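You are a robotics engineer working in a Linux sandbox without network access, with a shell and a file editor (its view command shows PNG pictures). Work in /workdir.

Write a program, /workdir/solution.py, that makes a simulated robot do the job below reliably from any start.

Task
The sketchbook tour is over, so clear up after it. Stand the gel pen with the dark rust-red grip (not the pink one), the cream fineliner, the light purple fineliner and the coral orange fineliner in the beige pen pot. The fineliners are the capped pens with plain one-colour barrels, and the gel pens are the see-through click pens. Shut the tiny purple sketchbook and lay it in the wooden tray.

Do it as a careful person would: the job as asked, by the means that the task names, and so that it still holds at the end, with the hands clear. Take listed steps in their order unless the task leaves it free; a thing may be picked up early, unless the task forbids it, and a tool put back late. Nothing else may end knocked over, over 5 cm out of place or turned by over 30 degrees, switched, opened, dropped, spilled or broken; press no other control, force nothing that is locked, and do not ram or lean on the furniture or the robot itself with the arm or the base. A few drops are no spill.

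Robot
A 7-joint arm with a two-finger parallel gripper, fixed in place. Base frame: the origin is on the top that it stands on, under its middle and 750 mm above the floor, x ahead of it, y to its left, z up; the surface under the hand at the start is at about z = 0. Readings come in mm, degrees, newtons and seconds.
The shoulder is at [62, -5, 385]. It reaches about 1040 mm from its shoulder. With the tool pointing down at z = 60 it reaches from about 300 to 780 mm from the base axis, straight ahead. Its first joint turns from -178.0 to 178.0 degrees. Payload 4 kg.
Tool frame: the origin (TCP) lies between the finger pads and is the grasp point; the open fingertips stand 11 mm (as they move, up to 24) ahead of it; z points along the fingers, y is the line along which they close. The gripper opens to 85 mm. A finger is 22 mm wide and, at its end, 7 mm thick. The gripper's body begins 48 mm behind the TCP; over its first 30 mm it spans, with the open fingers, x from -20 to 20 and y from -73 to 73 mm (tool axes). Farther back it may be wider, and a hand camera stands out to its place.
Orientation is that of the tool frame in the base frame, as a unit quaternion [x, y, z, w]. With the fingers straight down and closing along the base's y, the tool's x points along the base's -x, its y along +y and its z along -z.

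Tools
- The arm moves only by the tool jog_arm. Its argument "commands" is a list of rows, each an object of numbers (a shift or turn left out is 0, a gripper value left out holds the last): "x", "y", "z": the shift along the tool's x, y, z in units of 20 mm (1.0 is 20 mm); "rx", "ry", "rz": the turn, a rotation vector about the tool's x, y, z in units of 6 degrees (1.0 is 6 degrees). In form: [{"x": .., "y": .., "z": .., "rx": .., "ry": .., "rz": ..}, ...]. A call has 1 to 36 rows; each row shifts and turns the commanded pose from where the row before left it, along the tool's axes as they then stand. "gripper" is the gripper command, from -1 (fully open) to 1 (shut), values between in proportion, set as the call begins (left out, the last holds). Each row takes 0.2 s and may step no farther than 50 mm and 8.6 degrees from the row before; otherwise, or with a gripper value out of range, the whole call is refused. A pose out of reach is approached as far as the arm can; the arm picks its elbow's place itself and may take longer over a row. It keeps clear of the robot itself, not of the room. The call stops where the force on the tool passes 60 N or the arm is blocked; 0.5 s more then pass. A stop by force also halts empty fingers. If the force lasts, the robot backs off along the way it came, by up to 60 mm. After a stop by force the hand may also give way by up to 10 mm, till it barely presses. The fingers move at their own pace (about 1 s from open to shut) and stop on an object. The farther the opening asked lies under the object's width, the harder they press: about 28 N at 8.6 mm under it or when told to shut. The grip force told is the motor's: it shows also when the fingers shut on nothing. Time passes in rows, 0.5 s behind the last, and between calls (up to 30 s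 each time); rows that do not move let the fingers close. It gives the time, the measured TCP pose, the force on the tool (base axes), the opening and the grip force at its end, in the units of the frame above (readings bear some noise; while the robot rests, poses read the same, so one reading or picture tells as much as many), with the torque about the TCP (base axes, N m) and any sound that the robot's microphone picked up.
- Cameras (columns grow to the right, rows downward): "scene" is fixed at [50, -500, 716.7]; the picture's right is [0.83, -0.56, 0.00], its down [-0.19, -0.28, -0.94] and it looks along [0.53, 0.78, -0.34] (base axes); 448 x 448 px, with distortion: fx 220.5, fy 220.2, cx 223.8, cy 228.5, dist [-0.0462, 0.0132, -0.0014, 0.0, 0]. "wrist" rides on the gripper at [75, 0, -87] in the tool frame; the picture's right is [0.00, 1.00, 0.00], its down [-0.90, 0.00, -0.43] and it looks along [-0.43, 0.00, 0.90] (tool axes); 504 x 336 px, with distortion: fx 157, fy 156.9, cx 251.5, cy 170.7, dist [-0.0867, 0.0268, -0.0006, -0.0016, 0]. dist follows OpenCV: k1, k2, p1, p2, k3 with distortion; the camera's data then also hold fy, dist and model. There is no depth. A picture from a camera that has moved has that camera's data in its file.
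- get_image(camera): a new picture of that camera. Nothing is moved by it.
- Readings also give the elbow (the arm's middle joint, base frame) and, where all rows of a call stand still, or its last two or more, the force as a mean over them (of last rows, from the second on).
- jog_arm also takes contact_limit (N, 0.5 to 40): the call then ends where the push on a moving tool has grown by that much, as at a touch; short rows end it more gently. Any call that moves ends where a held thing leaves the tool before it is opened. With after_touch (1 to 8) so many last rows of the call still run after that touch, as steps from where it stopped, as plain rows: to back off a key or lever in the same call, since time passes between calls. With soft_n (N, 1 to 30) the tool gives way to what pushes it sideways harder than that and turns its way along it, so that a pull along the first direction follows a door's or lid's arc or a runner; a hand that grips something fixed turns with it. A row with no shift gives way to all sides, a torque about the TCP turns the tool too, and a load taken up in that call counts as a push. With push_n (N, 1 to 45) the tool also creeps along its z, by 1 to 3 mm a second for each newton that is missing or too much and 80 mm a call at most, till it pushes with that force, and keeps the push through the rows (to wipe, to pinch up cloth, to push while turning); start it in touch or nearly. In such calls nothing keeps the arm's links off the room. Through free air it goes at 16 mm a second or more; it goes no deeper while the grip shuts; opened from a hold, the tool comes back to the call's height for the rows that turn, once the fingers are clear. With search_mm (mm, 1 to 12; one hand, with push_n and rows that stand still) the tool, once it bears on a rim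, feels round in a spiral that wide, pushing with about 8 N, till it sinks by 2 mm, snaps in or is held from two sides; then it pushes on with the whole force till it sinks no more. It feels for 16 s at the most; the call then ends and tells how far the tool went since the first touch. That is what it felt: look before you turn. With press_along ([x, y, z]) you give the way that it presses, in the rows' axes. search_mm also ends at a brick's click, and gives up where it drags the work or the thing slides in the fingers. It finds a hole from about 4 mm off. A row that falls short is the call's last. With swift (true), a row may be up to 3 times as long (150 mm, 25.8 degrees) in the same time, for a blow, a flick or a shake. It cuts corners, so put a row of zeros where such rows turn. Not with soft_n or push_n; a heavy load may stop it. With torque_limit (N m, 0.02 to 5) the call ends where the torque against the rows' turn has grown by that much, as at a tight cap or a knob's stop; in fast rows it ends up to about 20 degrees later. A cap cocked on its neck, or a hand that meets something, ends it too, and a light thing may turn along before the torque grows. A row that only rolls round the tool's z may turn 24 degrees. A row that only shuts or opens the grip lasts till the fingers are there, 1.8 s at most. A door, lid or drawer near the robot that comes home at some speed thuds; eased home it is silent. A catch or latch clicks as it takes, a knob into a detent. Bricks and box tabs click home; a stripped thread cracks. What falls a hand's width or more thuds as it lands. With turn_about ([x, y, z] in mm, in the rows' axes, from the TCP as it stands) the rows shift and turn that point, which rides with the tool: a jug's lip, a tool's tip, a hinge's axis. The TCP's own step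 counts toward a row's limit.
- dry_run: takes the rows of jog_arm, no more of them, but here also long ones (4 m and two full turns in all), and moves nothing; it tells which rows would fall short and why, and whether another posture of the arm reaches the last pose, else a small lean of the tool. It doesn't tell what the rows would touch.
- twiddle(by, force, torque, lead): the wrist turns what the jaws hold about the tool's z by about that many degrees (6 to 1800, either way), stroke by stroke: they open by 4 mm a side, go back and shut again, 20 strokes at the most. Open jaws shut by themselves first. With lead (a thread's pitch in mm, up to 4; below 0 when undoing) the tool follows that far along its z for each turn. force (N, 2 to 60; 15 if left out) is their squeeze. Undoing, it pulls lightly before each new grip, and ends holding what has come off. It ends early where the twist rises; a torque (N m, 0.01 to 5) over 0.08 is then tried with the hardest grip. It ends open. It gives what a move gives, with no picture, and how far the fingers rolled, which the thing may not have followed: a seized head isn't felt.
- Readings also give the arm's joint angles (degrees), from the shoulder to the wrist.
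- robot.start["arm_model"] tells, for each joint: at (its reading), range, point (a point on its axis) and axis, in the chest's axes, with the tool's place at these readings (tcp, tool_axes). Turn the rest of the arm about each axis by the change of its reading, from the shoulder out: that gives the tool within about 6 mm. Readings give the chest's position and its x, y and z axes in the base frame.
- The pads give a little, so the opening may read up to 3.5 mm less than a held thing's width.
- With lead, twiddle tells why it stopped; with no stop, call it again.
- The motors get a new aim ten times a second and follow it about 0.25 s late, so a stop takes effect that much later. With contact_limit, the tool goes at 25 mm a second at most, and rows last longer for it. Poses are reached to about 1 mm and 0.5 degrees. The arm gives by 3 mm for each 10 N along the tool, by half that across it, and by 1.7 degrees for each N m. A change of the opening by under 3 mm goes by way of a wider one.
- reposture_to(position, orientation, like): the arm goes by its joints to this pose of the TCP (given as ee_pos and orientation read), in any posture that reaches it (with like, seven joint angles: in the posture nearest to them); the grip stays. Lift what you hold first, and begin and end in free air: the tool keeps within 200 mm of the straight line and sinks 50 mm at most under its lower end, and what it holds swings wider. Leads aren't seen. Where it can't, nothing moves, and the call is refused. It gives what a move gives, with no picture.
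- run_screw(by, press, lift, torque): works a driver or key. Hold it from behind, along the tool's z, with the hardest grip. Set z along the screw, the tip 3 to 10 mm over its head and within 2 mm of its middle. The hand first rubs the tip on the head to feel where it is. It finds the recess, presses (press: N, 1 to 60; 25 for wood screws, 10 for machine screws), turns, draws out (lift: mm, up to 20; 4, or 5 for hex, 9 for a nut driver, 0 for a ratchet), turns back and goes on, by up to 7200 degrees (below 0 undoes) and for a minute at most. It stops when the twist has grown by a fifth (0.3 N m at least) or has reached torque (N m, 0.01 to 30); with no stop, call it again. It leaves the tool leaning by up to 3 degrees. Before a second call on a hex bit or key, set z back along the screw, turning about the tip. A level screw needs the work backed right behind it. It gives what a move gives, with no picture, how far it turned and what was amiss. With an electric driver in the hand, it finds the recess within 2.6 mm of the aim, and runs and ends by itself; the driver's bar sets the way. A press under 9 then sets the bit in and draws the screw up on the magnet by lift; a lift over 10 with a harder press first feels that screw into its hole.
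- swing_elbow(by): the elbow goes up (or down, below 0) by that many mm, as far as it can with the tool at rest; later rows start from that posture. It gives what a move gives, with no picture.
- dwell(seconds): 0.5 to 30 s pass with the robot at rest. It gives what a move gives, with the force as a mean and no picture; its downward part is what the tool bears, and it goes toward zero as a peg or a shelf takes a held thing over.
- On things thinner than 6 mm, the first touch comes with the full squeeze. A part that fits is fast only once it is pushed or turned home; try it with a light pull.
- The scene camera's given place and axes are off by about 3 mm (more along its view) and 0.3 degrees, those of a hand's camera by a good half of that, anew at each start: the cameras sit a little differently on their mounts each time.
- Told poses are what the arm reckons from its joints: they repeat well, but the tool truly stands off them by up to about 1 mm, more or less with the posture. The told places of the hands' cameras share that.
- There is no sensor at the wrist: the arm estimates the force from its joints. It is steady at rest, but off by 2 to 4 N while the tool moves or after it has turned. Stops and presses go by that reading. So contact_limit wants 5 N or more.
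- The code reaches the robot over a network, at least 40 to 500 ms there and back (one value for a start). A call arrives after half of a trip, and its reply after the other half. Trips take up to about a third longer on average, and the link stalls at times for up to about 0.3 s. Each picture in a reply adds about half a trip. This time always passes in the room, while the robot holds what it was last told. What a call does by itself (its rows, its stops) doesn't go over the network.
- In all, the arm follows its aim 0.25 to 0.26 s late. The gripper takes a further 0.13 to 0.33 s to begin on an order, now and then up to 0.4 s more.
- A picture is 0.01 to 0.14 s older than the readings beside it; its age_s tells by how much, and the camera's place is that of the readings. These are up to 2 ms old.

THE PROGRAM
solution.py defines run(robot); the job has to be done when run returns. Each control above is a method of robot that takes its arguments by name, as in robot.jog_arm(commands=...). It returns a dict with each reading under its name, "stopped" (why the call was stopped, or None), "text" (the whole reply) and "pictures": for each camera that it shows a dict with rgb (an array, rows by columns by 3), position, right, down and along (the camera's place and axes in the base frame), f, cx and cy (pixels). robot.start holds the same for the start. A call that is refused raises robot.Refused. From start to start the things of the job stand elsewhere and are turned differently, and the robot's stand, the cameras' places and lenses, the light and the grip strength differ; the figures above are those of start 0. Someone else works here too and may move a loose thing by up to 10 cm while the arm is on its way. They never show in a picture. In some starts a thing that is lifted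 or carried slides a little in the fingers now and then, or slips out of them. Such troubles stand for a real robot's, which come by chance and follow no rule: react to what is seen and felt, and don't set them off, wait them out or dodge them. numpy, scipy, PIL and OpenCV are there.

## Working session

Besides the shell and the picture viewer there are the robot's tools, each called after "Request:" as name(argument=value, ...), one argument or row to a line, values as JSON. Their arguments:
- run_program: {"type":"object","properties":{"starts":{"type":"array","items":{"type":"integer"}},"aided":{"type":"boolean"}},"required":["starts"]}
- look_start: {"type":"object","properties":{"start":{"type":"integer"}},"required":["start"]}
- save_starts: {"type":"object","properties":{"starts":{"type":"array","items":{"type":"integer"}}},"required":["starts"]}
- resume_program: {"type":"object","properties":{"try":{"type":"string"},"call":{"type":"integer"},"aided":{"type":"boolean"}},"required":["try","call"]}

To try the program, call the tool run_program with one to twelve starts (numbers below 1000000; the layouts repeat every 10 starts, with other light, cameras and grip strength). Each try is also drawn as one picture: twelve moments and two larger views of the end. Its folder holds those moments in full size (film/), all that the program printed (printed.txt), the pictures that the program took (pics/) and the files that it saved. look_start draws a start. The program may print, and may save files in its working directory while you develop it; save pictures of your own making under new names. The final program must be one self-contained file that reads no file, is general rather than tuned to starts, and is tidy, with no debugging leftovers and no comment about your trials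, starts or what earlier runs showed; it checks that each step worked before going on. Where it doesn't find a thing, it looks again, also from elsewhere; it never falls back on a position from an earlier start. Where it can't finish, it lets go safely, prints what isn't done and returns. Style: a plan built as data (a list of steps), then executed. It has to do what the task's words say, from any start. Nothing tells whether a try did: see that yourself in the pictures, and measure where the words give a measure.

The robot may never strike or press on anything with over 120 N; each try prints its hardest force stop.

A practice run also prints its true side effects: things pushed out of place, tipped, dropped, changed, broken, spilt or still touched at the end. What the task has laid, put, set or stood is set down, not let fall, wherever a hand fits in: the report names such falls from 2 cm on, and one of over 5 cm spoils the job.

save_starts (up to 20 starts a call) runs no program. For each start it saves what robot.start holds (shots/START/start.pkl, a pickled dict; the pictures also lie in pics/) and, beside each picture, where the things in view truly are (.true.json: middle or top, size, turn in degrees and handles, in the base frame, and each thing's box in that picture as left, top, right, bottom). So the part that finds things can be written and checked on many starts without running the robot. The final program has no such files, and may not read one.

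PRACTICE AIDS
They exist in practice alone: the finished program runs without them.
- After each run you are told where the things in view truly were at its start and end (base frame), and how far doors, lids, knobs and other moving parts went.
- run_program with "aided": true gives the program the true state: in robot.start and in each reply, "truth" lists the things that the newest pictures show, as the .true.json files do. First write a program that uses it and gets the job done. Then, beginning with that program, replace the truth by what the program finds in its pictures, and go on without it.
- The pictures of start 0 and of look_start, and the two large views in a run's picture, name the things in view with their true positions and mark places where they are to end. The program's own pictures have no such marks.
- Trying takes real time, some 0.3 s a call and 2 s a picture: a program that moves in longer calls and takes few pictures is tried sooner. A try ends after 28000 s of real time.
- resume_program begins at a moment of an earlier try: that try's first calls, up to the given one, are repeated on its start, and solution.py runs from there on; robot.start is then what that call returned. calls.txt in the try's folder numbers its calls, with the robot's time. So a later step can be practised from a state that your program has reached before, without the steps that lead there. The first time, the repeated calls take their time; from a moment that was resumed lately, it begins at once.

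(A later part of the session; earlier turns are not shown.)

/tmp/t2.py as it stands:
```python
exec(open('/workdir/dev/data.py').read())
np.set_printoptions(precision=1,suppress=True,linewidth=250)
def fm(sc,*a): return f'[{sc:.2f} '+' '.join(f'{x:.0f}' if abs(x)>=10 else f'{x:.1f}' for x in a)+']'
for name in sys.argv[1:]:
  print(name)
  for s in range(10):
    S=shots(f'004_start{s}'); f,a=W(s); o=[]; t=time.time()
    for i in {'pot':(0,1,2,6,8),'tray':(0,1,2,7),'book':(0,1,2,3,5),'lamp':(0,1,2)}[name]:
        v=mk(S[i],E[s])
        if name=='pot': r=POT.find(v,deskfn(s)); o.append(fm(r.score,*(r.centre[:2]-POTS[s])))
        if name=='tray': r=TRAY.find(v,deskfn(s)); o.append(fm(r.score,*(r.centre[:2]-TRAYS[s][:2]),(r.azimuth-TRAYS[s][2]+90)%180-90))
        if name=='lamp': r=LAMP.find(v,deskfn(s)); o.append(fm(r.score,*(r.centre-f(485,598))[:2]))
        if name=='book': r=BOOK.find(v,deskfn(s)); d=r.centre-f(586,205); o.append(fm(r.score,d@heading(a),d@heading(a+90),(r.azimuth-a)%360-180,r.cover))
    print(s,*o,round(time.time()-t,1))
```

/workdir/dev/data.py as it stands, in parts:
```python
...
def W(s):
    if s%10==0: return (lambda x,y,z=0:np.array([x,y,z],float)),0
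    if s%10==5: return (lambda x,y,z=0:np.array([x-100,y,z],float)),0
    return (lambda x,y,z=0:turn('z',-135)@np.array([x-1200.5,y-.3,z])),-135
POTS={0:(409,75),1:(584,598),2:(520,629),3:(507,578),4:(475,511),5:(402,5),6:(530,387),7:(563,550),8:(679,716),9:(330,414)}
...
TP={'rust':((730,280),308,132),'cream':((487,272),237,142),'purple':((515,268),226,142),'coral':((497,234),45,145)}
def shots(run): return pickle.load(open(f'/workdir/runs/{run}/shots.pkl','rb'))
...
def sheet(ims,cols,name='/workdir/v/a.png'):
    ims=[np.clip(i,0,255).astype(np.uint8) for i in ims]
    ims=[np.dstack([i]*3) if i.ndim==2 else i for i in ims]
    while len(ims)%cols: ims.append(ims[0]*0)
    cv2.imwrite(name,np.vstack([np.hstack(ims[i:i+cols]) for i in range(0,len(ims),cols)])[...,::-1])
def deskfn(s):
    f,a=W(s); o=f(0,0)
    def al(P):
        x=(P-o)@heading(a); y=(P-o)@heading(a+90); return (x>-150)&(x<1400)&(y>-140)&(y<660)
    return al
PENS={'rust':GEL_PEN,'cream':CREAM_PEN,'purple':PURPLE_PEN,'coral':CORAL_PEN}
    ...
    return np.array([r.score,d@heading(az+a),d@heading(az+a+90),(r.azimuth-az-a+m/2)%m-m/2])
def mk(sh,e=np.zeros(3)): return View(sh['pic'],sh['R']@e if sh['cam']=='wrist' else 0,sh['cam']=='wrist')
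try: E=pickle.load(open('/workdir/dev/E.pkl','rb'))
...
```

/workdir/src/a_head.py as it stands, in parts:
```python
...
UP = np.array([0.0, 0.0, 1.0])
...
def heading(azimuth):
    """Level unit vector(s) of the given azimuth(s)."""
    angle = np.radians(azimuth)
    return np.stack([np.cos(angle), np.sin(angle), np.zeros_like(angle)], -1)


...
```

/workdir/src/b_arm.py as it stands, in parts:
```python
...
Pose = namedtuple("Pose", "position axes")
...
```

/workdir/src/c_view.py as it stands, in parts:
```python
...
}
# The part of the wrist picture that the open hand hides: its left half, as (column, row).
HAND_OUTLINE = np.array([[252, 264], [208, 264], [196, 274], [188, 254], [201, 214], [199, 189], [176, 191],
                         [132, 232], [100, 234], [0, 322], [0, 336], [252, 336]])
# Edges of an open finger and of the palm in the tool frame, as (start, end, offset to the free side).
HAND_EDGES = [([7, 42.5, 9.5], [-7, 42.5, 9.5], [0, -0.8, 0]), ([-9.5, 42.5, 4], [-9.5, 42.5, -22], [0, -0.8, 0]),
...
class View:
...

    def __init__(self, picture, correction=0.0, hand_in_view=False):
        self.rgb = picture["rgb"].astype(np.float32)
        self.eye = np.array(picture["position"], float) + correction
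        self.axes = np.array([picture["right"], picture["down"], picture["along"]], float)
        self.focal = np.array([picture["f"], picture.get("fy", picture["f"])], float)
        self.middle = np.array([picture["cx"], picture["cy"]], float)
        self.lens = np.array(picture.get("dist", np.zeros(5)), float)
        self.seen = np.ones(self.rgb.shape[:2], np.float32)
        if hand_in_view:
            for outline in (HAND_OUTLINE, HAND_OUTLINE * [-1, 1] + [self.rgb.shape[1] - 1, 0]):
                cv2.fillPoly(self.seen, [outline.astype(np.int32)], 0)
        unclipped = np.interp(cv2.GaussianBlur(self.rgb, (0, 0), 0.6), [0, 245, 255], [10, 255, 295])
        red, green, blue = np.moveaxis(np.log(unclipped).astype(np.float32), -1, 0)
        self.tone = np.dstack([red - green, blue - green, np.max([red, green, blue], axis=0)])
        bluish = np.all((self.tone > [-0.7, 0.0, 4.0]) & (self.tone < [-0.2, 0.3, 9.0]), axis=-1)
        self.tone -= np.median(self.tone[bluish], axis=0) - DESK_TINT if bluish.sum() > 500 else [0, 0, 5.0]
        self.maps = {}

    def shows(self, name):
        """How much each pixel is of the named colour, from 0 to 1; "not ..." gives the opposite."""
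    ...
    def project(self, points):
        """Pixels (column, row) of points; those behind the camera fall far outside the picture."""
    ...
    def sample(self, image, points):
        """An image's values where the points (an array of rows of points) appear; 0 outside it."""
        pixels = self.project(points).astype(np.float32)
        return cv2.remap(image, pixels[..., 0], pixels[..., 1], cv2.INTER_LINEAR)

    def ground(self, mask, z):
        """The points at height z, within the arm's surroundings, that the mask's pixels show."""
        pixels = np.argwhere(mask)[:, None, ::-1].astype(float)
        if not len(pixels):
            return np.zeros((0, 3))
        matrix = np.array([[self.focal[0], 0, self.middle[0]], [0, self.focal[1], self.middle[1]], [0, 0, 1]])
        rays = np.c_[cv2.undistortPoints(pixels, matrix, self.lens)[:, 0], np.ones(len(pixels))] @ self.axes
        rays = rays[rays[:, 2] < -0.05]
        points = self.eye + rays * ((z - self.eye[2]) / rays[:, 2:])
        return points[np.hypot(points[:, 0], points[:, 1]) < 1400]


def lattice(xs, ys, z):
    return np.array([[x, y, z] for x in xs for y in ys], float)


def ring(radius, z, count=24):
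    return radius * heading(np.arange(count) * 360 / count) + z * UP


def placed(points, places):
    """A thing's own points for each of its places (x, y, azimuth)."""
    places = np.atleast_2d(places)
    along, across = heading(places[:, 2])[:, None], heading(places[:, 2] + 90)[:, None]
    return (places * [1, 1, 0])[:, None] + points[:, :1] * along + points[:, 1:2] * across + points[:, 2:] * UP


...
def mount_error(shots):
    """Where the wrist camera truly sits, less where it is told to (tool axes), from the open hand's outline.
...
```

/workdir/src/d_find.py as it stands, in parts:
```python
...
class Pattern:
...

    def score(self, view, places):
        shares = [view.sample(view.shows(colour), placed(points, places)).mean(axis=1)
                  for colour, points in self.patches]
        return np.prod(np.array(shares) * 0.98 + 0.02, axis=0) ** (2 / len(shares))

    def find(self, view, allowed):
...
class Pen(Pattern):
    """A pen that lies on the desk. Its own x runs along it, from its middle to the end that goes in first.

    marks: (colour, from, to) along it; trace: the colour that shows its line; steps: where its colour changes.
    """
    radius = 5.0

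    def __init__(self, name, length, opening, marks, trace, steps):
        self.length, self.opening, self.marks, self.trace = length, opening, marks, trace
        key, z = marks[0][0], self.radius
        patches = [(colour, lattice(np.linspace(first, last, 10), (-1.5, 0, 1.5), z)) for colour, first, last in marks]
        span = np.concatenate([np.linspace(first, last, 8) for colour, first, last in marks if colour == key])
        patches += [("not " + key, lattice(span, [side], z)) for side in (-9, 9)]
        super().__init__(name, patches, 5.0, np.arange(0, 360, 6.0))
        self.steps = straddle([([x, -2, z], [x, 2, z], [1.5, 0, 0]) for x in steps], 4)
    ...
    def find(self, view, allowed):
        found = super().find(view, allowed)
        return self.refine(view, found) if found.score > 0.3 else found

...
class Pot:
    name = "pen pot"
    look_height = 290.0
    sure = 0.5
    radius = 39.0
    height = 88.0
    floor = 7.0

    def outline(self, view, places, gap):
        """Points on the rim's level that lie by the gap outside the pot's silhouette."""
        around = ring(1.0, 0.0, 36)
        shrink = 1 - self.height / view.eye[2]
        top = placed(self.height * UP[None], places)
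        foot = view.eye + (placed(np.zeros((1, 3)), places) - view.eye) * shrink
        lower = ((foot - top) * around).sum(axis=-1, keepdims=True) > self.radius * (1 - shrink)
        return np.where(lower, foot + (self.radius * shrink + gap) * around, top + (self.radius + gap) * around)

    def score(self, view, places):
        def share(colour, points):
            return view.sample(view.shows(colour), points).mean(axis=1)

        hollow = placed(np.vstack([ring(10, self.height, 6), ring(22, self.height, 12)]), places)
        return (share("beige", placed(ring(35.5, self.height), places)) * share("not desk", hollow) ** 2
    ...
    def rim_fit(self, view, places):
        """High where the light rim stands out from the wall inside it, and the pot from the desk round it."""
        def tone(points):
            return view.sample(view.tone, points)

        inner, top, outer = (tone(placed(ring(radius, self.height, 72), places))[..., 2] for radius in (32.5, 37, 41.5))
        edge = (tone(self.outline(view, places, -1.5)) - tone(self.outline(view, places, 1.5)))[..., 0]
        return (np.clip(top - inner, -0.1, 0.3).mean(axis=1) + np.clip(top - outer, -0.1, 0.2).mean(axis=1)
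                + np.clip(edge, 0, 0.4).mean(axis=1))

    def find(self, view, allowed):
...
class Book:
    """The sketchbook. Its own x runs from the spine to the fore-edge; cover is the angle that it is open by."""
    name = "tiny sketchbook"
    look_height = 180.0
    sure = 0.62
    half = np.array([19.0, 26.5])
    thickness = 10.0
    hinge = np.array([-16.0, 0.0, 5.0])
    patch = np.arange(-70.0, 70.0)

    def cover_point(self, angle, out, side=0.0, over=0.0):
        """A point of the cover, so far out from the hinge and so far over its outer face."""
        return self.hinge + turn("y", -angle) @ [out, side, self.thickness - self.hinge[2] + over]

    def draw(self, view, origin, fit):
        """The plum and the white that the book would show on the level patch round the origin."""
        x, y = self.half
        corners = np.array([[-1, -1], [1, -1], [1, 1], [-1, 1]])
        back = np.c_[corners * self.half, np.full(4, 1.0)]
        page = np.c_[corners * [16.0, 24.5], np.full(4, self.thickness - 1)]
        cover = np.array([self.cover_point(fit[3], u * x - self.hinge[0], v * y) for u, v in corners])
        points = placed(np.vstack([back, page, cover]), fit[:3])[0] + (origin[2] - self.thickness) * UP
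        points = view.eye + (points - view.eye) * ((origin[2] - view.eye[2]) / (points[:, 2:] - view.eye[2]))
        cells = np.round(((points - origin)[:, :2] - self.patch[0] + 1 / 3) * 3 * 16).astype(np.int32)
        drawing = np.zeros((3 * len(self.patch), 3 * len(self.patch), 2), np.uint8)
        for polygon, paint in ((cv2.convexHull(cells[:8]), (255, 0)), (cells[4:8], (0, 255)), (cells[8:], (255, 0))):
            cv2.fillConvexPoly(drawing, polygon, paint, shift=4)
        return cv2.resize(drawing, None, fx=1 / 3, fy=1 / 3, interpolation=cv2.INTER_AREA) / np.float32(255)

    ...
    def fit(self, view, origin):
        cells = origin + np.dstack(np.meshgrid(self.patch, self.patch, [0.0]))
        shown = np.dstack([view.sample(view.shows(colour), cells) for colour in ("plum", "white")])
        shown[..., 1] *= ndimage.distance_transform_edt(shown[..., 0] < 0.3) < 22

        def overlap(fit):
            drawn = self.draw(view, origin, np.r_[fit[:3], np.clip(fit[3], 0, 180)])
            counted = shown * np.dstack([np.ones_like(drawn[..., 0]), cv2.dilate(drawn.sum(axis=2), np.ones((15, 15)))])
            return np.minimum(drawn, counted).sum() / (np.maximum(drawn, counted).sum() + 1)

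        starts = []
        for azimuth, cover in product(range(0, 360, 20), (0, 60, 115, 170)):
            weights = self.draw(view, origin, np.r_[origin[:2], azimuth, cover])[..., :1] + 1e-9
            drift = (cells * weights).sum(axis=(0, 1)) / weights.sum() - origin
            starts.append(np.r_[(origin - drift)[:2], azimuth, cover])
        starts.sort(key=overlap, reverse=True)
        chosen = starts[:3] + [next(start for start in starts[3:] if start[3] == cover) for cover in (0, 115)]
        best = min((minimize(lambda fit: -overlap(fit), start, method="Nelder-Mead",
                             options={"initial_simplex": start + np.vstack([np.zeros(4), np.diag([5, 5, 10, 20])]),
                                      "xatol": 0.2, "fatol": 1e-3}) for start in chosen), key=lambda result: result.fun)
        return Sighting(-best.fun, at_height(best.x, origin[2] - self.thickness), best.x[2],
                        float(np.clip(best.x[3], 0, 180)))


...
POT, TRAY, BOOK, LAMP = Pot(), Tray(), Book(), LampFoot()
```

View /workdir/v/a.png

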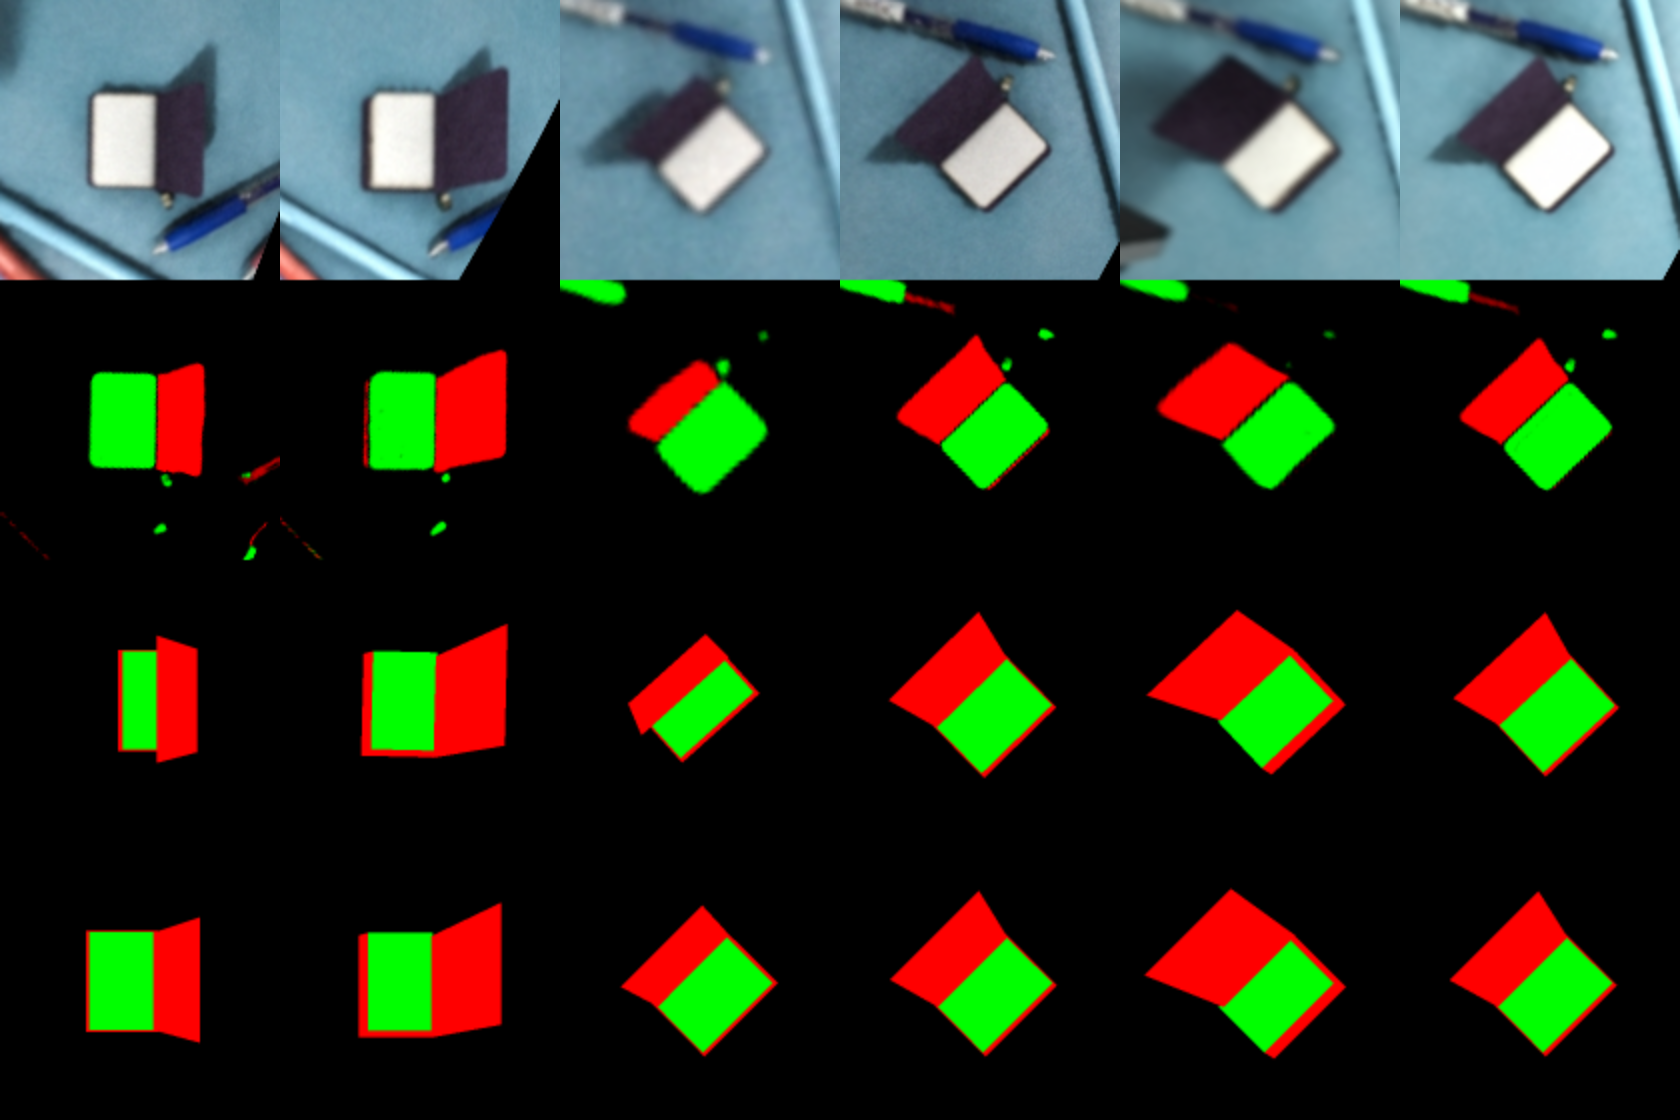

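View /workdir/v/b.png

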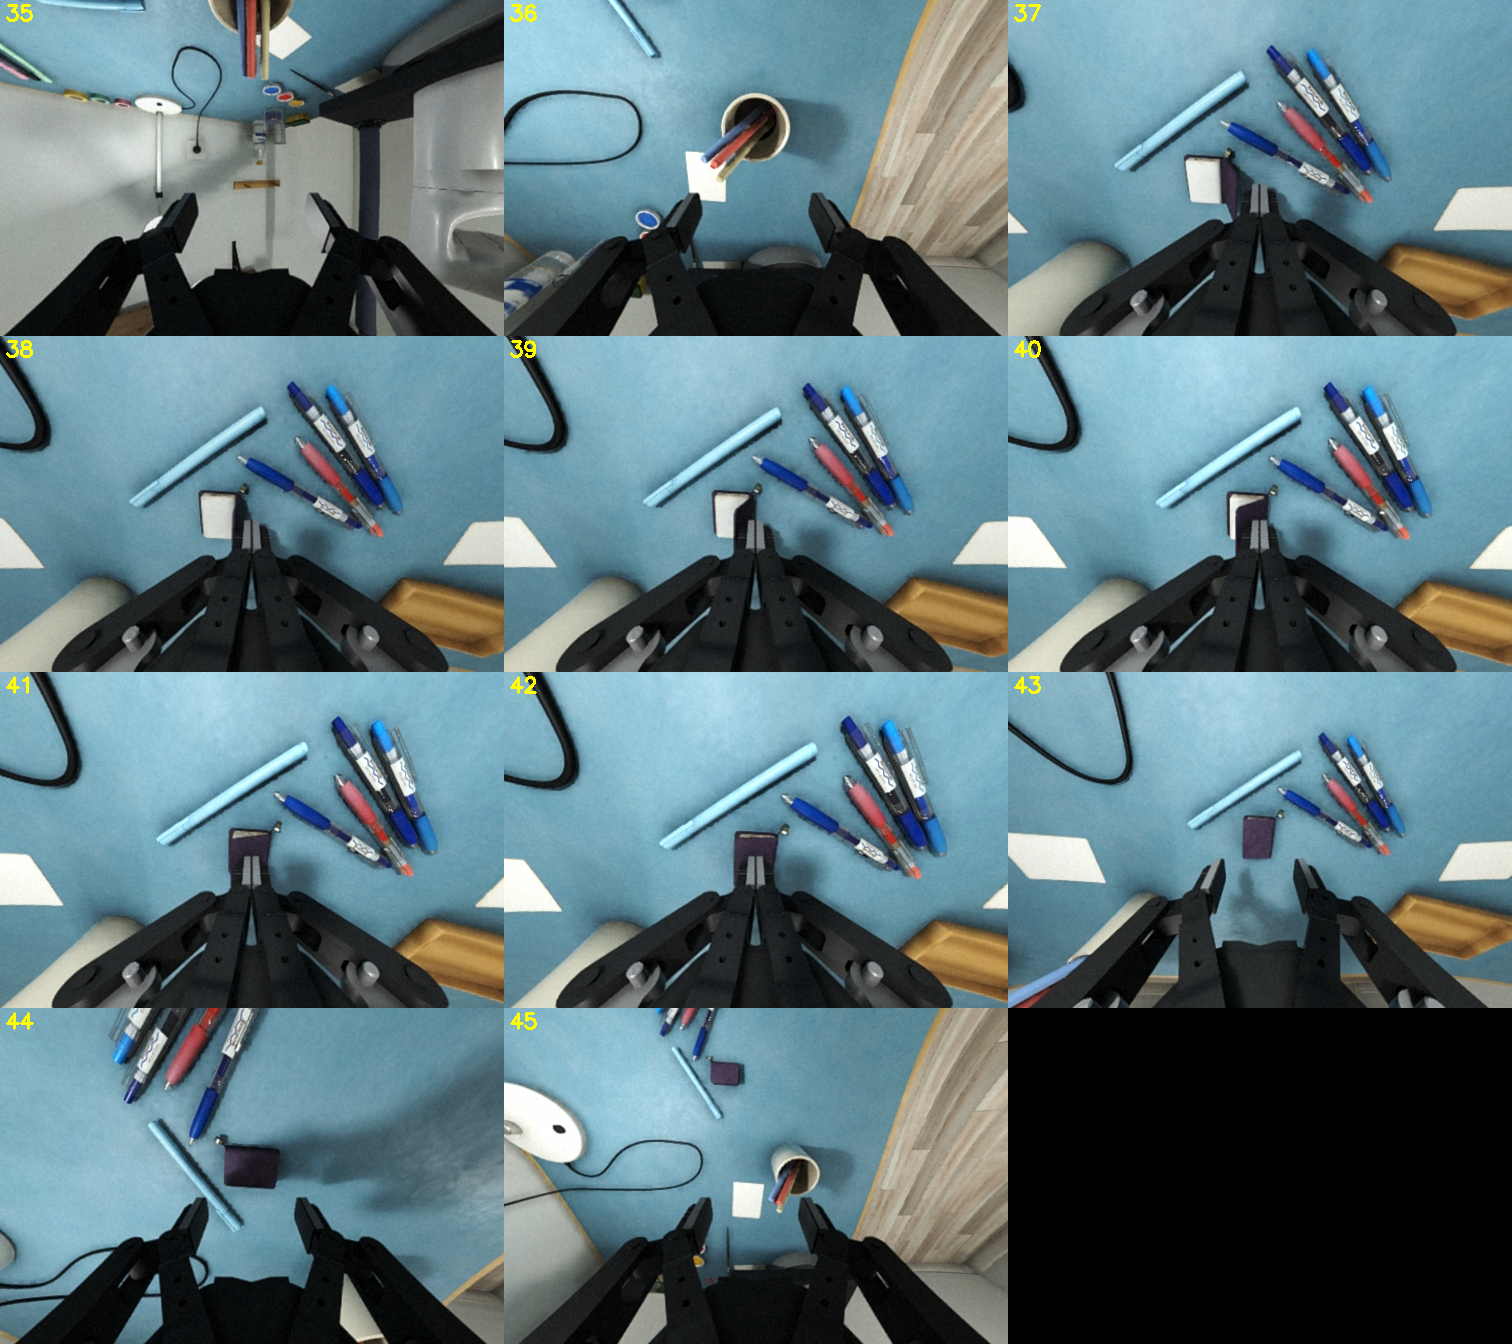

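```bash
cd /workdir && python - <<'E'
p='src/d_find.py'; t=open(p).read()
a=t.index("        shown[..., 1] *= ndimage"); b=t.index("        starts = []\n        for azimuth, cover")
t=t[:a]+'''        off_cover = ndimage.distance_transform_edt(~ndimage.binary_opening(shown[..., 0] > 0.3, iterations=2))
        page = ndimage.binary_propagation(off_cover < 4, mask=(off_cover < 4) | (shown[..., 1] > 0.3))
        shown *= np.dstack([off_cover < 45, page & (off_cover < 38)])

        def overlap(fit):
            drawn = self.draw(view, origin, np.r_[fit[:3], np.clip(fit[3], 0, 180)])
            return np.minimum(drawn, shown).sum() / (np.maximum(drawn, shown).sum() + 1)

'''+t[b:]
t=t.replace("corners * [16.0, 24.5]","corners * [16.5, 24.0]")
t=t.replace('''        def share(colour, points):
            return view.sample(view.shows(colour), points).mean(axis=1)

        hollow''','''        share = view.share
        hollow''')
t=t.replace('''        def tone(points):
            return view.sample(view.tone, points)

        inner, top, outer = (tone(placed(ring(radius, self.height, 72), places))[..., 2] for radius in (32.5, 37, 41.5))
        edge = (tone(self.outline(view, places, -1.5)) - tone(self.outline(view, places, 1.5)))[..., 0]
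        return (np.clip(top - inner, -0.1, 0.3).mean(axis=1) + np.clip(top - outer, -0.1, 0.2).mean(axis=1)
                + np.clip(edge, 0, 0.4).mean(axis=1))
''','''        def step(one, other, channel, low, high):
            seen = view.sample(view.seen, one) * view.sample(view.seen, other) > 0.99
            rise = (view.sample(view.tone, one) - view.sample(view.tone, other))[..., channel]
            return (np.clip(rise, low, high) * seen).mean(axis=1)

        inner, top, outer = (placed(ring(radius, self.height, 72), places) for radius in (32.5, 37, 41.5))
        return (step(top, inner, 2, -0.1, 0.3) + step(top, outer, 2, -0.1, 0.2)
                + step(self.outline(view, places, -1.5), self.outline(view, places, 1.5), 0, 0, 0.4))
''')
open(p,'w').write(t)
p='src/c_view.py'; t=open(p).read()
a=t.index("# The part of the wrist picture"); b=t.index("# Edges of an open finger")
t=t[:a]+'''# Parts of the wrist picture that the hand hides: their left halves, as (column, row).
OPEN_HAND = np.array([[252, 264], [208, 264], [196, 274], [188, 254], [201, 214], [199, 189], [176, 191],
                      [132, 232], [100, 234], [0, 322], [0, 336], [252, 336]])
WORKING_HAND = np.array([[252, 178], [184, 180], [132, 228], [100, 234], [0, 322], [0, 336], [252, 336]])
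HAND_WITH_PEN = np.vstack([[[252, 0], [233, 0], [241, 178]], WORKING_HAND[1:]])
HAND_WITH_BOOK = np.vstack([[[252, 155], [205, 155]], WORKING_HAND[1:]])
'''+t[b:]
t=t.replace("correction=0.0, hand_in_view=False):","correction=0.0, hidden=None):")
t=t.replace('''        if hand_in_view:
            for outline in (HAND_OUTLINE, HAND_OUTLINE * [-1, 1] + [self.rgb.shape[1] - 1, 0]):''','''        if hidden is not None:
            for outline in (hidden, hidden * [-1, 1] + [self.rgb.shape[1] - 1, 0]):''')
t=t.replace('''    def ground(self''','''    def share(self, colour, points):
        """For each row of points, the colour's share of those in view; at least half of them count."""
        seen = self.sample(self.seen, points).mean(axis=1)
        return self.sample(self.shows(colour), points).mean(axis=1) / np.maximum(seen, 0.5)

    def ground(self''')
open(p,'w').write(t)
p='dev/data.py'; t=open(p).read()
t=t.replace("0,sh['cam']=='wrist')","0,None if sh['cam']!='wrist' else OPEN_HAND if sh['w']>84 else HAND_WITH_PEN if 5<sh['w']<15.5 else WORKING_HAND)")
open(p,'w').write(t)
E
python /tmp/t2.py pot book
cat > /tmp/t4.py <<'E'
exec(open('/workdir/dev/data.py').read())
# distractor scores: true pen painted out by desk colour
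for s in range(10):
    S=shots(f'004_start{s}'); f,a=W(s); o=[]
    for k in PENS:
        best=(0,)
        for i in (2,3,4,5,6,7):
            v=mk(S[i],E[s]); c,az,L=TP[k]
            P=placed(np.array([[-84,-9,5],[84,-9,5],[84,9,5],[-84,9,5.]]),np.r_[f(*c)[:2],az+a])[0]
            px=v.project(P)
            if np.abs(px).max()<3000: cv2.fillPoly(v.seen,[px.round().astype(np.int32)],0)
            r=PENS[k].find(v,deskfn(s)); d=r.centre-f(0,0)
            best=max(best,(round(r.score,2),i,int(d@heading(a)),int(d@heading(a+90))))
        o.append((k,best))
    print(s,o)
E
python /tmp/t4.py
```

```text
pot
0 [0.74 1.1 2.8] [0.79 -0.9 1.9] [0.53 108 513] [1.00 0.1 -0.6] [0.46 -340 288] 0.9
1 [0.75 0.3 1.8] [0.74 -3.0 0.3] [0.45 313 -504] [1.00 0.8 1.2] [0.62 357 141] 0.8
2 [0.78 -0.1 -1.7] [0.64 -1.1 2.6] [0.42 -289 -273] [1.00 1.5 2.8] [0.64 426 107] 0.7
3 [0.85 -2.0 1.7] [0.71 -0.5 -1.9] [0.66 386 -490] [1.00 0.5 1.2] [0.59 636 -124] 0.8
4 [0.87 -3.1 4.9] [0.70 0.9 -0.7] [0.72 1.2 1.7] [1.00 1.5 0.8] [0.59 464 224] 0.7
5 [0.69 -7.8 6.8] [0.85 -1.3 1.1] [0.23 -153 -136] [1.00 -0.6 -1.3] [0.64 530 329] 0.8
6 [0.56 605 115] [0.72 -2.0 0.2] [0.79 0.5 2.1] [1.00 0.9 1.6] [0.60 415 350] 0.7
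7 [0.76 2.9 -4.9] [0.36 -101 -817] [0.88 3.4 2.8] [1.00 1.7 0.3] [0.65 379 180] 0.8
8 [0.75 1.0 4.6] [0.43 -106 51] [0.41 -438 -346] [1.00 0.1 0.4] [0.52 455 -257] 0.8
9 [0.89 6.7 -5.4] [0.73 -1.3 1.0] [0.66 -1.3 1.5] [1.00 0.2 0.4] [0.61 596 301] 0.7
book
0 [0.40 6.0 5.1 -5.3 106] [0.53 2.7 0.1 0.0 97] [0.79 2.1 0.4 2.7 112] [0.86 2.0 -0.3 0.7 115] [0.86 1.3 -0.2 1.3 116] 3.5
1 [0.24 575 -322 173 57] [0.12 193 359 -152 71] [0.81 -0.1 -2.2 3.0 113] [0.71 0.4 -0.8 3.2 109] [0.77 0.1 -0.4 0.5 115] 3.1
2 [0.45 4.6 2.3 -1.3 112] [0.00 614 -205 -45 0.0] [0.80 -0.4 0.6 2.3 112] [0.78 0.2 0.6 3.2 108] [0.77 -1.3 0.2 1.3 115] 2.5
3 [0.56 1.6 -3.4 -0.6 114] [0.00 635 169 -45 0.0] [0.81 -1.0 -1.2 1.2 114] [0.72 -0.5 -0.1 2.8 110] [0.75 -0.8 0.1 0.7 114] 2.6
4 [0.51 -0.4 -7.4 -1.4 113] [0.00 614 -205 -45 0.0] [0.80 -0.6 -1.0 2.5 114] [0.70 0.3 0.4 3.2 109] [0.74 -0.9 -0.2 1.0 115] 2.9
5 [0.42 -8.3 4.3 -3.8 107] [0.65 0.5 -1.3 0.4 108] [0.79 0.7 0.4 2.9 112] [0.85 1.8 -0.3 0.2 115] [0.86 1.1 -0.4 1.4 115] 2.7
6 [0.26 122 73 -72 132] [0.14 657 153 -90 4.6] [0.81 -0.6 -1.3 2.5 114] [0.78 0.6 -1.0 3.9 111] [0.75 -0.8 -0.4 1.7 115] 2.7
7 [0.60 3.1 2.8 -2.3 112] [0.00 635 95 -45 0.0] [0.80 -0.2 0.4 3.2 113] [0.70 1.1 0.2 3.4 110] [0.76 0.1 0.7 0.4 116] 3.2
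8 [0.71 -0.8 -1.8 1.6 111] [0.10 183 329 37 0.0] [0.80 0.6 -0.8 2.4 113] [0.69 0.1 0.5 3.8 109] [0.74 0.0 0.3 1.1 114] 2.5
9 [0.25 701 -235 -45 6.6] [0.00 614 -205 -45 0.0] [0.82 0.3 -1.4 1.5 114] [0.73 1.1 -0.1 2.9 112] [0.75 0.7 -0.2 0.7 114] 2.4
0 [('rust', (0.64, 4, 486, 225)), ('cream', (0.6, 2, 902, -34)), ('purple', (0.32, 6, 705, 273)), ('coral', (0.34, 6, 726, 206))]
1 [('rust', (0.51, 4, 721, 207)), ('cream', (0.44, 7, 744, 47)), ('purple', (0.27, 2, 669, 222)), ('coral', (0.31, 5, 717, 212))]
2 [('rust', (0.5, 7, 716, 213)), ('cream', (0.73, 4, 721, -50)), ('purple', (0.35, 7, 667, 226)), ('coral', (0.35, 7, 718, 211))]
3 [('rust', (0.66, 6, 488, 225)), ('cream', (0.58, 6, 802, -4)), ('purple', (0.36, 2, 770, 509)), ('coral', (0.35, 7, 705, 224))]
4 [('rust', (0.71, 6, 489, 230)), ('cream', (0.57, 4, 701, -143)), ('purple', (0.39, 2, 769, 514)), ('coral', (0.32, 5, 723, 207))]
5 [('rust', (0.62, 5, 487, 225)), ('cream', (0.54, 3, 541, -137)), ('purple', (0.29, 2, 690, 254)), ('coral', (0.31, 4, 716, 213))]
6 [('rust', (0.64, 6, 487, 227)), ('cream', (0.57, 7, 670, -24)), ('purple', (0.37, 7, 651, 238)), ('coral', (0.36, 7, 703, 227))]
7 [('rust', (0.58, 6, 487, 226)), ('cream', (0.5, 7, 362, 49)), ('purple', (0.37, 7, 660, 230)), ('coral', (0.31, 4, 719, 211))]
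8 [('rust', (0.51, 3, 506, 245)), ('cream', (0.55, 4, 725, -142)), ('purple', (0.37, 7, 665, 228)), ('coral', (0.37, 7, 730, 285))]
9 [('rust', (0.54, 6, 718, 214)), ('cream', (0.59, 3, 568, -145)), ('purple', (0.28, 6, 663, 232)), ('coral', (0.35, 6, 719, 212))]
```

```bash
cd /workdir && python - <<'E'
p='src/d_find.py'; t=open(p).read()
a=t.index("        off_cover = ndimage"); b=t.index("        def overlap(fit)")
t=t[:a]+'''        off_cover = ndimage.distance_transform_edt(~largest(ndimage.binary_opening(shown[..., 0] > 0.3, iterations=2)))
        book = ndimage.binary_propagation(off_cover < 4, mask=(off_cover < 4) | (shown[..., 1] > 0.3) & (off_cover < 38))
        shown *= np.dstack([ndimage.binary_dilation(book, iterations=5), book])

'''+t[b:]
t=t.replace("    sure = 0.62\n","    sure = 0.58\n").replace("    radius = 5.0\n","    sure = 0.8\n    radius = 5.0\n").replace("    sure = 0.5\n","    sure = 0.66\n")
open(p,'w').write(t)
p='src/c_view.py'; t=open(p).read()
t=t.replace('''def lattice(''','''def largest(mask):
    """The mask's largest connected part."""
    labels = ndimage.label(mask)[0]
    return labels == 1 + np.bincount(labels.ravel(), minlength=2)[1:].argmax()


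def lattice(''')
open(p,'w').write(t)
E
python /tmp/t2.py book
cat > /tmp/t5.py <<'E'
exec(open('/workdir/dev/data.py').read())
near=lambda c,r:(lambda P:np.hypot(*(P[:,:2]-c[:2]).T)<r)
for s in range(10):
    S=shots(f'004_start{s}'); v=mk(S[8],E[s]); c=np.r_[POTS[s],0]
    r=POT.find(v,near(c,130)); print(s,round(r.score,2),r.centre-c,POT.rim_fit(v,r.centre[None]),POT.score(v,c+np.array([[0,0,0],[20,0,0],[-20,0,0],[0,20,0],[0,-20,0]])))
S=shots('003_start10'); e=mount_error([(S[i]['pic'],Pose(S[i]['p'],S[i]['R'])) for i in (8,17,26,35,36)]); print(e)
c=np.r_[POTS[0],0]
for i in (3,4,8,12,13,17,35,36,45):
    v=mk(S[i],e); r=POT.find(v,near(c,130)); print(i,round(r.score,2),r.centre-c)
for i in (37,43,44,45):
    v=mk(S[i],e); print(i,BOOK.find(v,deskfn(0)),[(t['centre'],t.get('yaw'),t.get('now')) for t in S[i]['truth'] if t['name'] in('tiny sketchbook','tiny sketchbook cover')])
sheet([shots(f'004_start{s}')[8]['pic']['rgb'][:170,92:412] for s in range(10)],5)
E
python /tmp/t5.py
```

```text
book
0 [0.46 6.0 5.4 -5.7 106] [0.70 2.5 0.1 0.4 96] [0.79 2.1 0.4 2.7 112] [0.86 2.0 -0.3 0.7 115] [0.93 1.1 -1.1 0.3 116] 3.5
1 [0.08 567 -331 -60 0.0] [0.12 193 359 -152 71] [0.81 -0.1 -2.2 3.0 113] [0.80 0.4 -0.7 3.3 109] [0.88 -0.1 -0.7 1.3 114] 2.7
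2 [0.56 4.9 3.9 -1.2 111] [0.00 614 -205 -45 0.0] [0.80 -0.4 0.6 2.3 112] [0.79 -0.0 0.8 3.9 109] [0.88 -1.3 0.1 1.2 114] 2.3
3 [0.68 1.7 -3.7 0.1 113] [0.00 635 169 -45 0.0] [0.81 -1.0 -1.2 1.2 114] [0.81 -0.4 -0.2 3.2 110] [0.89 -0.7 0.1 0.0 114] 2.6
4 [0.66 0.2 -7.0 -1.9 111] [0.00 614 -205 -45 0.0] [0.80 -0.6 -1.0 2.5 114] [0.80 0.2 0.4 3.2 109] [0.88 -0.7 -0.2 0.6 114] 2.9
5 [0.55 -8.5 4.2 -4.3 106] [0.76 0.5 -0.6 0.4 106] [0.79 0.7 0.4 2.9 112] [0.85 1.8 -0.3 0.2 115] [0.88 1.1 -0.4 1.1 115] 2.9
6 [0.33 131 73 -65 94] [0.05 632 144 2.1 26] [0.81 -0.6 -1.3 2.5 114] [0.80 0.5 -0.9 3.9 111] [0.88 -0.6 -0.8 0.6 115] 2.5
7 [0.60 3.2 2.1 -1.8 111] [0.00 635 95 -45 0.0] [0.80 -0.2 0.4 3.2 113] [0.79 1.2 0.4 2.7 109] [0.89 0.3 0.7 0.7 115] 3.2
8 [0.71 -0.5 -1.5 -0.1 111] [0.10 183 329 38 0.0] [0.80 0.6 -0.8 2.4 113] [0.78 0.1 0.4 4.3 108] [0.87 0.2 0.4 0.3 114] 2.5
9 [0.29 699 -235 135 8.1] [0.00 614 -205 -45 0.0] [0.82 0.3 -1.4 1.5 114] [0.82 1.2 -0.3 3.0 111] [0.88 0.8 -0.2 1.2 114] 2.4
0 0.26 [-44.41 -23.14   0.  ] [0.06] [0.21 0.07 0.13 0.01 0.16]
1 0.37 [-55.82 155.63   0.  ] [0.03] [0.21 0.01 0.12 0.   0.  ]
2 0.23 [ 58.75 100.99   0.  ] [0.03] [0.17 0.   0.   0.03 0.1 ]
3 0.42 [-47.22 115.82   0.  ] [0.09] [0.43 0.03 0.14 0.   0.03]
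4 0.19 [-33.57   5.27   0.  ] [0.07] [0.34 0.03 0.18 0.   0.  ]
5 0.1 [-120.53   18.52    0.  ] [0.07] [0.27 0.01 0.   0.02 0.16]
6 0.18 [  8.32 -47.12   0.  ] [0.11] [0.26 0.07 0.2  0.02 0.02]
7 0.12 [ 35.84 -34.89   0.  ] [0.07] [0.16 0.02 0.08 0.   0.05]
8 0.34 [-67.   117.47   0.  ] [0.05] [0.16 0.02 0.09 0.   0.03]
9 0.4 [-42.91 155.42   0.  ] [0.09] [0.37 0.02 0.23 0.   0.  ]
[ 0.12  0.69 -1.5 ]
3 0.14 [-44.08  22.36   0.  ]
4 0.35 [-26.84   6.9    0.  ]
8 0.81 [0.39 0.94 0.  ]
12 0.02 [-73.85  -5.1    0.  ]
13 0.19 [0.64 0.53 0.  ]
17 0.72 [-0.8   1.76  0.  ]
35 0.69 [-2.39  2.06  0.  ]
36 0.87 [ 2.3  -0.13  0.  ]
45 0.5 [-20.29  -2.42   0.  ]
37 Sighting(score=np.float64(0.41378721594810486), centre=array([573.61, 224.97,   0.  ]), azimuth=np.float64(48.804293565431124), cover=180.0) [([606.0, 204.0, 19.0], None, 113.5), ([580.0, 206.0, 3.0], -4.0, None)]
43 Sighting(score=np.float64(0.6450198292732239), centre=array([579.55, 217.42,   0.  ]), azimuth=np.float64(180.00859022140503), cover=0.0) [([581.0, 205.0, 12.0], None, 9.9), ([580.0, 206.0, 3.0], -4.0, None)]
44 Sighting(score=np.float64(0.8536539077758789), centre=array([579.21, 204.39,   0.  ]), azimuth=np.float64(0.0), cover=0.0) [([581.0, 205.0, 12.0], None, 9.9), ([580.0, 206.0, 3.0], -4.0, None)]
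45 Sighting(score=np.float64(0.7908908724784851), centre=array([580.08, 205.72,   0.  ]), azimuth=np.float64(179.99684783964824), cover=0.0) [([581.0, 205.0, 12.0], None, 9.9), ([580.0, 206.0, 3.0], -4.0, None)]
```

View /workdir/v/a.png

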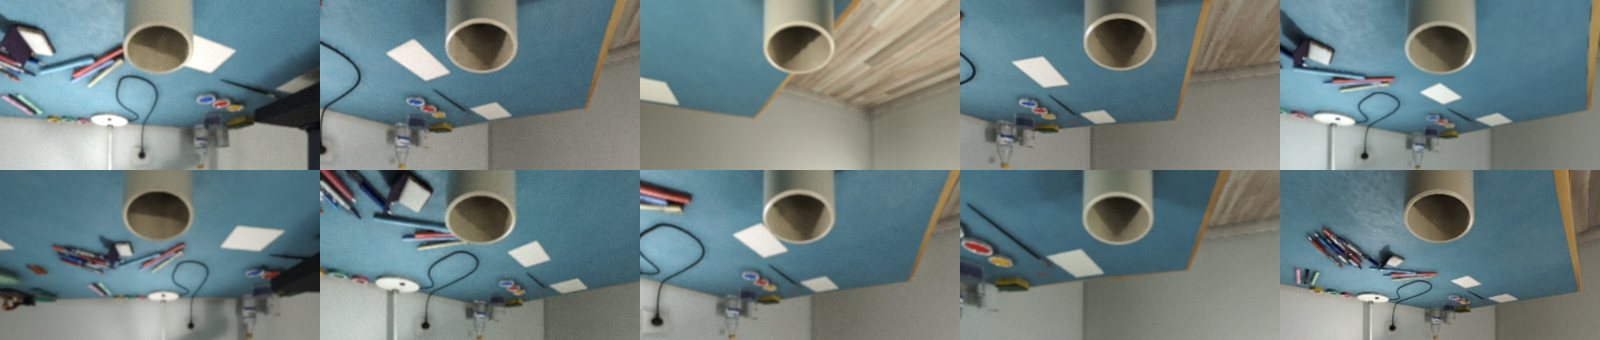

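```bash
cd /workdir && python - <<'E'
p='src/d_find.py'; t=open(p).read()
a=t.index("    def outline(self, view"); b=t.index("    def score(self, view, places):\n        share = view.share")
t=t[:a]+'''    def outline(self, view, places, gap):
        """Points that lie by the gap outside the pot's silhouette: on the rim, the foot and both flanks."""
        around, feet = ring(1.0, 0.0, 36), (places * [1, 1, 0])[:, None]
        to_eye = (view.eye - feet) * [1, 1, 0]
        on_rim = (to_eye * around).sum(axis=-1, keepdims=True) < self.radius
        grazing = np.arccos(self.radius / np.maximum(np.linalg.norm(to_eye, axis=-1), self.radius))
        flanks = heading(np.degrees(np.arctan2(to_eye[..., 1], to_eye[..., 0]) + grazing * np.tile([-1, 1], 6)))
        return feet + np.hstack([(self.radius + gap) * around + on_rim * self.height * UP,
                                 (self.radius + gap) * flanks + np.linspace(20, 80, 12)[:, None] * UP])

'''+t[b:]
t=t.replace('''        shown *= np.dstack([ndimage.binary_dilation(book, iterations=5), book])
''','''        shown = cv2.GaussianBlur(shown * np.dstack([ndimage.binary_dilation(book, iterations=5), book]), (0, 0), 2)
''')
t=t.replace('''            drawn = self.draw(view, origin, np.r_[fit[:3], np.clip(fit[3], 0, 180)])
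            return np.minimum(drawn, shown).sum() / (np.maximum(drawn, shown).sum() + 1)
''','''            drawn = cv2.GaussianBlur(self.draw(view, origin, np.r_[fit[:3], np.clip(fit[3], 0, 180)]), (0, 0), 2)
            common = (drawn * shown).sum()
            return common / (((drawn - shown) ** 2).sum() + common + 1)
''')
open(p,'w').write(t)
p='src/c_view.py'; t=open(p).read()
t=t.replace("at least half of them count","at least a third of them count").replace("np.maximum(seen, 0.5)","np.maximum(seen, 1 / 3)").replace("[233, 0], [241, 178]","[237, 0], [241, 178]")
open(p,'w').write(t)
E
sed -i 's/v=mk(S\[8\],E\[s\]); c/S[8]["w"]=10; v=mk(S[8],E[s]); c/' /tmp/t5.py
python /tmp/t2.py book pot; python /tmp/t5.py
```

```text
book
0 [0.59 5.4 5.3 -6.7 106] [0.84 1.4 -0.1 -0.0 95] [0.94 2.1 0.2 2.0 111] [0.94 1.9 -0.8 -0.0 116] [0.98 1.4 -0.3 1.1 115] 4.4
1 [0.10 569 -333 -62 0.0] [0.16 194 359 -152 72] [0.95 -0.0 -2.3 3.3 112] [0.91 0.5 -1.2 2.4 108] [0.99 14 -1.2 -82 22] 3.6
2 [0.71 5.0 4.4 -1.2 109] [0.00 614 -205 -45 0.0] [0.94 -0.5 0.3 2.7 111] [0.89 0.2 -0.0 2.9 108] [0.99 14 1.7 92 0.0] 2.9
3 [0.83 1.4 -4.5 -0.6 113] [0.00 635 169 -45 0.0] [0.95 -1.0 -1.3 1.2 113] [0.92 -0.5 -0.8 1.8 110] [0.99 15 -10 -89 0.0] 3.3
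4 [0.80 0.4 -7.7 -1.8 110] [0.00 614 -205 -45 0.0] [0.95 -0.6 -1.0 1.9 113] [0.90 0.3 -0.4 2.0 109] [1.00 23 -4.1 -179 0.0] 3.8
5 [0.70 -8.2 3.6 -5.0 104] [0.90 0.2 -1.1 2.0 107] [0.94 0.8 0.3 -0.1 111] [0.94 1.5 -0.7 0.2 115] [0.98 1.1 -0.5 1.2 115] 3.5
6 [0.50 131 73 -68 91] [0.06 632 149 130 0.0] [0.95 -0.4 -1.6 2.2 113] [0.90 0.8 -1.3 3.0 110] [0.99 23 -6.9 -178 0.0] 3.4
7 [0.74 3.4 1.2 0.0 109] [0.00 635 95 -45 0.0] [0.94 -0.1 0.1 1.9 113] [0.89 1.2 -0.1 1.9 108] [0.99 16 -9.7 91 0.0] 4.5
8 [0.88 -1.0 -1.0 -0.0 110] [0.14 186 325 28 43] [0.94 0.7 -0.7 2.7 111] [0.88 0.2 -0.5 2.9 107] [0.99 24 -18 -179 0.0] 3.5
9 [0.49 700 -234 132 12] [0.00 614 -205 -45 0.0] [0.96 0.7 -1.3 1.9 113] [0.93 1.1 -0.3 1.9 112] [0.99 23 8.1 -178 0.0] 3.0
pot
0 [0.72 0.7 2.7] [0.80 -1.0 2.1] [0.44 106 513] [0.97 0.1 -0.6] [0.38 -346 259] 0.9
1 [0.79 0.2 1.9] [0.78 -3.1 0.2] [0.40 -353 -235] [0.96 1.0 1.8] [0.53 349 135] 0.8
2 [0.81 -0.2 -1.7] [0.66 -0.8 2.7] [0.42 -289 -273] [0.95 1.5 2.9] [0.52 426 105] 0.7
3 [0.85 -2.0 1.7] [0.71 -0.6 -1.9] [0.72 1.5 4.0] [0.96 0.9 1.4] [0.54 429 146] 0.8
4 [0.86 -3.2 5.0] [0.75 0.9 -0.8] [0.73 1.2 1.7] [0.97 1.7 1.1] [0.45 458 236] 0.8
5 [0.67 -7.7 6.8] [0.82 -1.3 1.5] [0.20 -120 -136] [0.96 -0.6 -1.3] [0.53 531 330] 0.8
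6 [0.67 -466 -711] [0.74 -2.0 0.1] [0.77 0.5 2.0] [0.97 1.1 2.1] [0.50 414 349] 0.8
7 [0.76 2.9 -4.9] [0.31 -102 -819] [0.85 3.5 2.7] [0.96 1.8 0.4] [0.54 380 183] 0.8
8 [0.78 0.9 4.7] [0.43 -106 51] [0.41 -447 -355] [0.99 -0.2 -0.1] [0.46 240 45] 0.8
9 [0.88 6.7 -5.5] [0.79 -2.2 1.1] [0.68 -1.2 1.5] [0.97 0.6 0.6] [0.49 601 303] 0.8
0 0.54 [-2.94 -4.86  0.  ] [0.13] [0.7  0.12 0.29 0.08 0.44]
1 1.0 [-2.21  0.86  0.  ] [0.39] [0.96 0.07 0.48 0.01 0.03]
2 0.78 [0.89 1.36 0.  ] [0.34] [0.69 0.   0.   0.21 0.39]
3 0.46 [-46.83 116.61   0.  ] [0.1] [0.97 0.11 0.4  0.09 0.12]
4 0.91 [ 1.05 -0.6   0.  ] [0.38] [0.91 0.38 0.36 0.01 0.04]
5 1.0 [-0.82  0.35  0.  ] [0.31] [0.94 0.01 0.11 0.22 0.39]
6 0.86 [3.4  2.11 0.  ] [0.36] [0.75 0.49 0.48 0.13 0.04]
7 0.88 [ 0.54 -3.01  0.  ] [0.32] [0.84 0.33 0.39 0.   0.18]
8 0.37 [-78.76 106.94   0.  ] [0.06] [0.72 0.11 0.27 0.07 0.1 ]
9 1.0 [-0.81 -0.21  0.  ] [0.37] [0.98 0.37 0.42 0.   0.  ]
[ 0.12  0.69 -1.5 ]
3 0.41 [-17.23  25.45   0.  ]
4 0.4 [-25.08  12.55   0.  ]
8 0.81 [0.42 0.97 0.  ]
12 0.04 [-76.41  -6.72   0.  ]
13 0.5 [-1.88  2.36  0.  ]
17 0.72 [-0.8   1.76  0.  ]
35 0.69 [-2.42  2.12  0.  ]
36 0.89 [2.68 0.47 0.  ]
45 0.43 [-20.32  -2.64   0.  ]
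37 Sighting(score=np.float64(0.5781168341636658), centre=array([573.67, 214.43,   0.  ]), azimuth=np.float64(314.8456460607746), cover=180.0) [([606.0, 204.0, 19.0], None, 113.5), ([580.0, 206.0, 3.0], -4.0, None)]
43 Sighting(score=np.float64(0.9009441137313843), centre=array([574.68, 206.54,   0.  ]), azimuth=np.float64(338.2562140161367), cover=0.0) [([581.0, 205.0, 12.0], None, 9.9), ([580.0, 206.0, 3.0], -4.0, None)]
44 Sighting(score=np.float64(0.9960453510284424), centre=array([545.41, 208.  ,   0.  ]), azimuth=np.float64(175.50171521875498), cover=180.0) [([581.0, 205.0, 12.0], None, 9.9), ([580.0, 206.0, 3.0], -4.0, None)]
45 Sighting(score=np.float64(0.961148202419281), centre=array([545.98, 215.94,   0.  ]), azimuth=np.float64(166.32031576956228), cover=180.0) [([581.0, 205.0, 12.0], None, 9.9), ([580.0, 206.0, 3.0], -4.0, None)]
```

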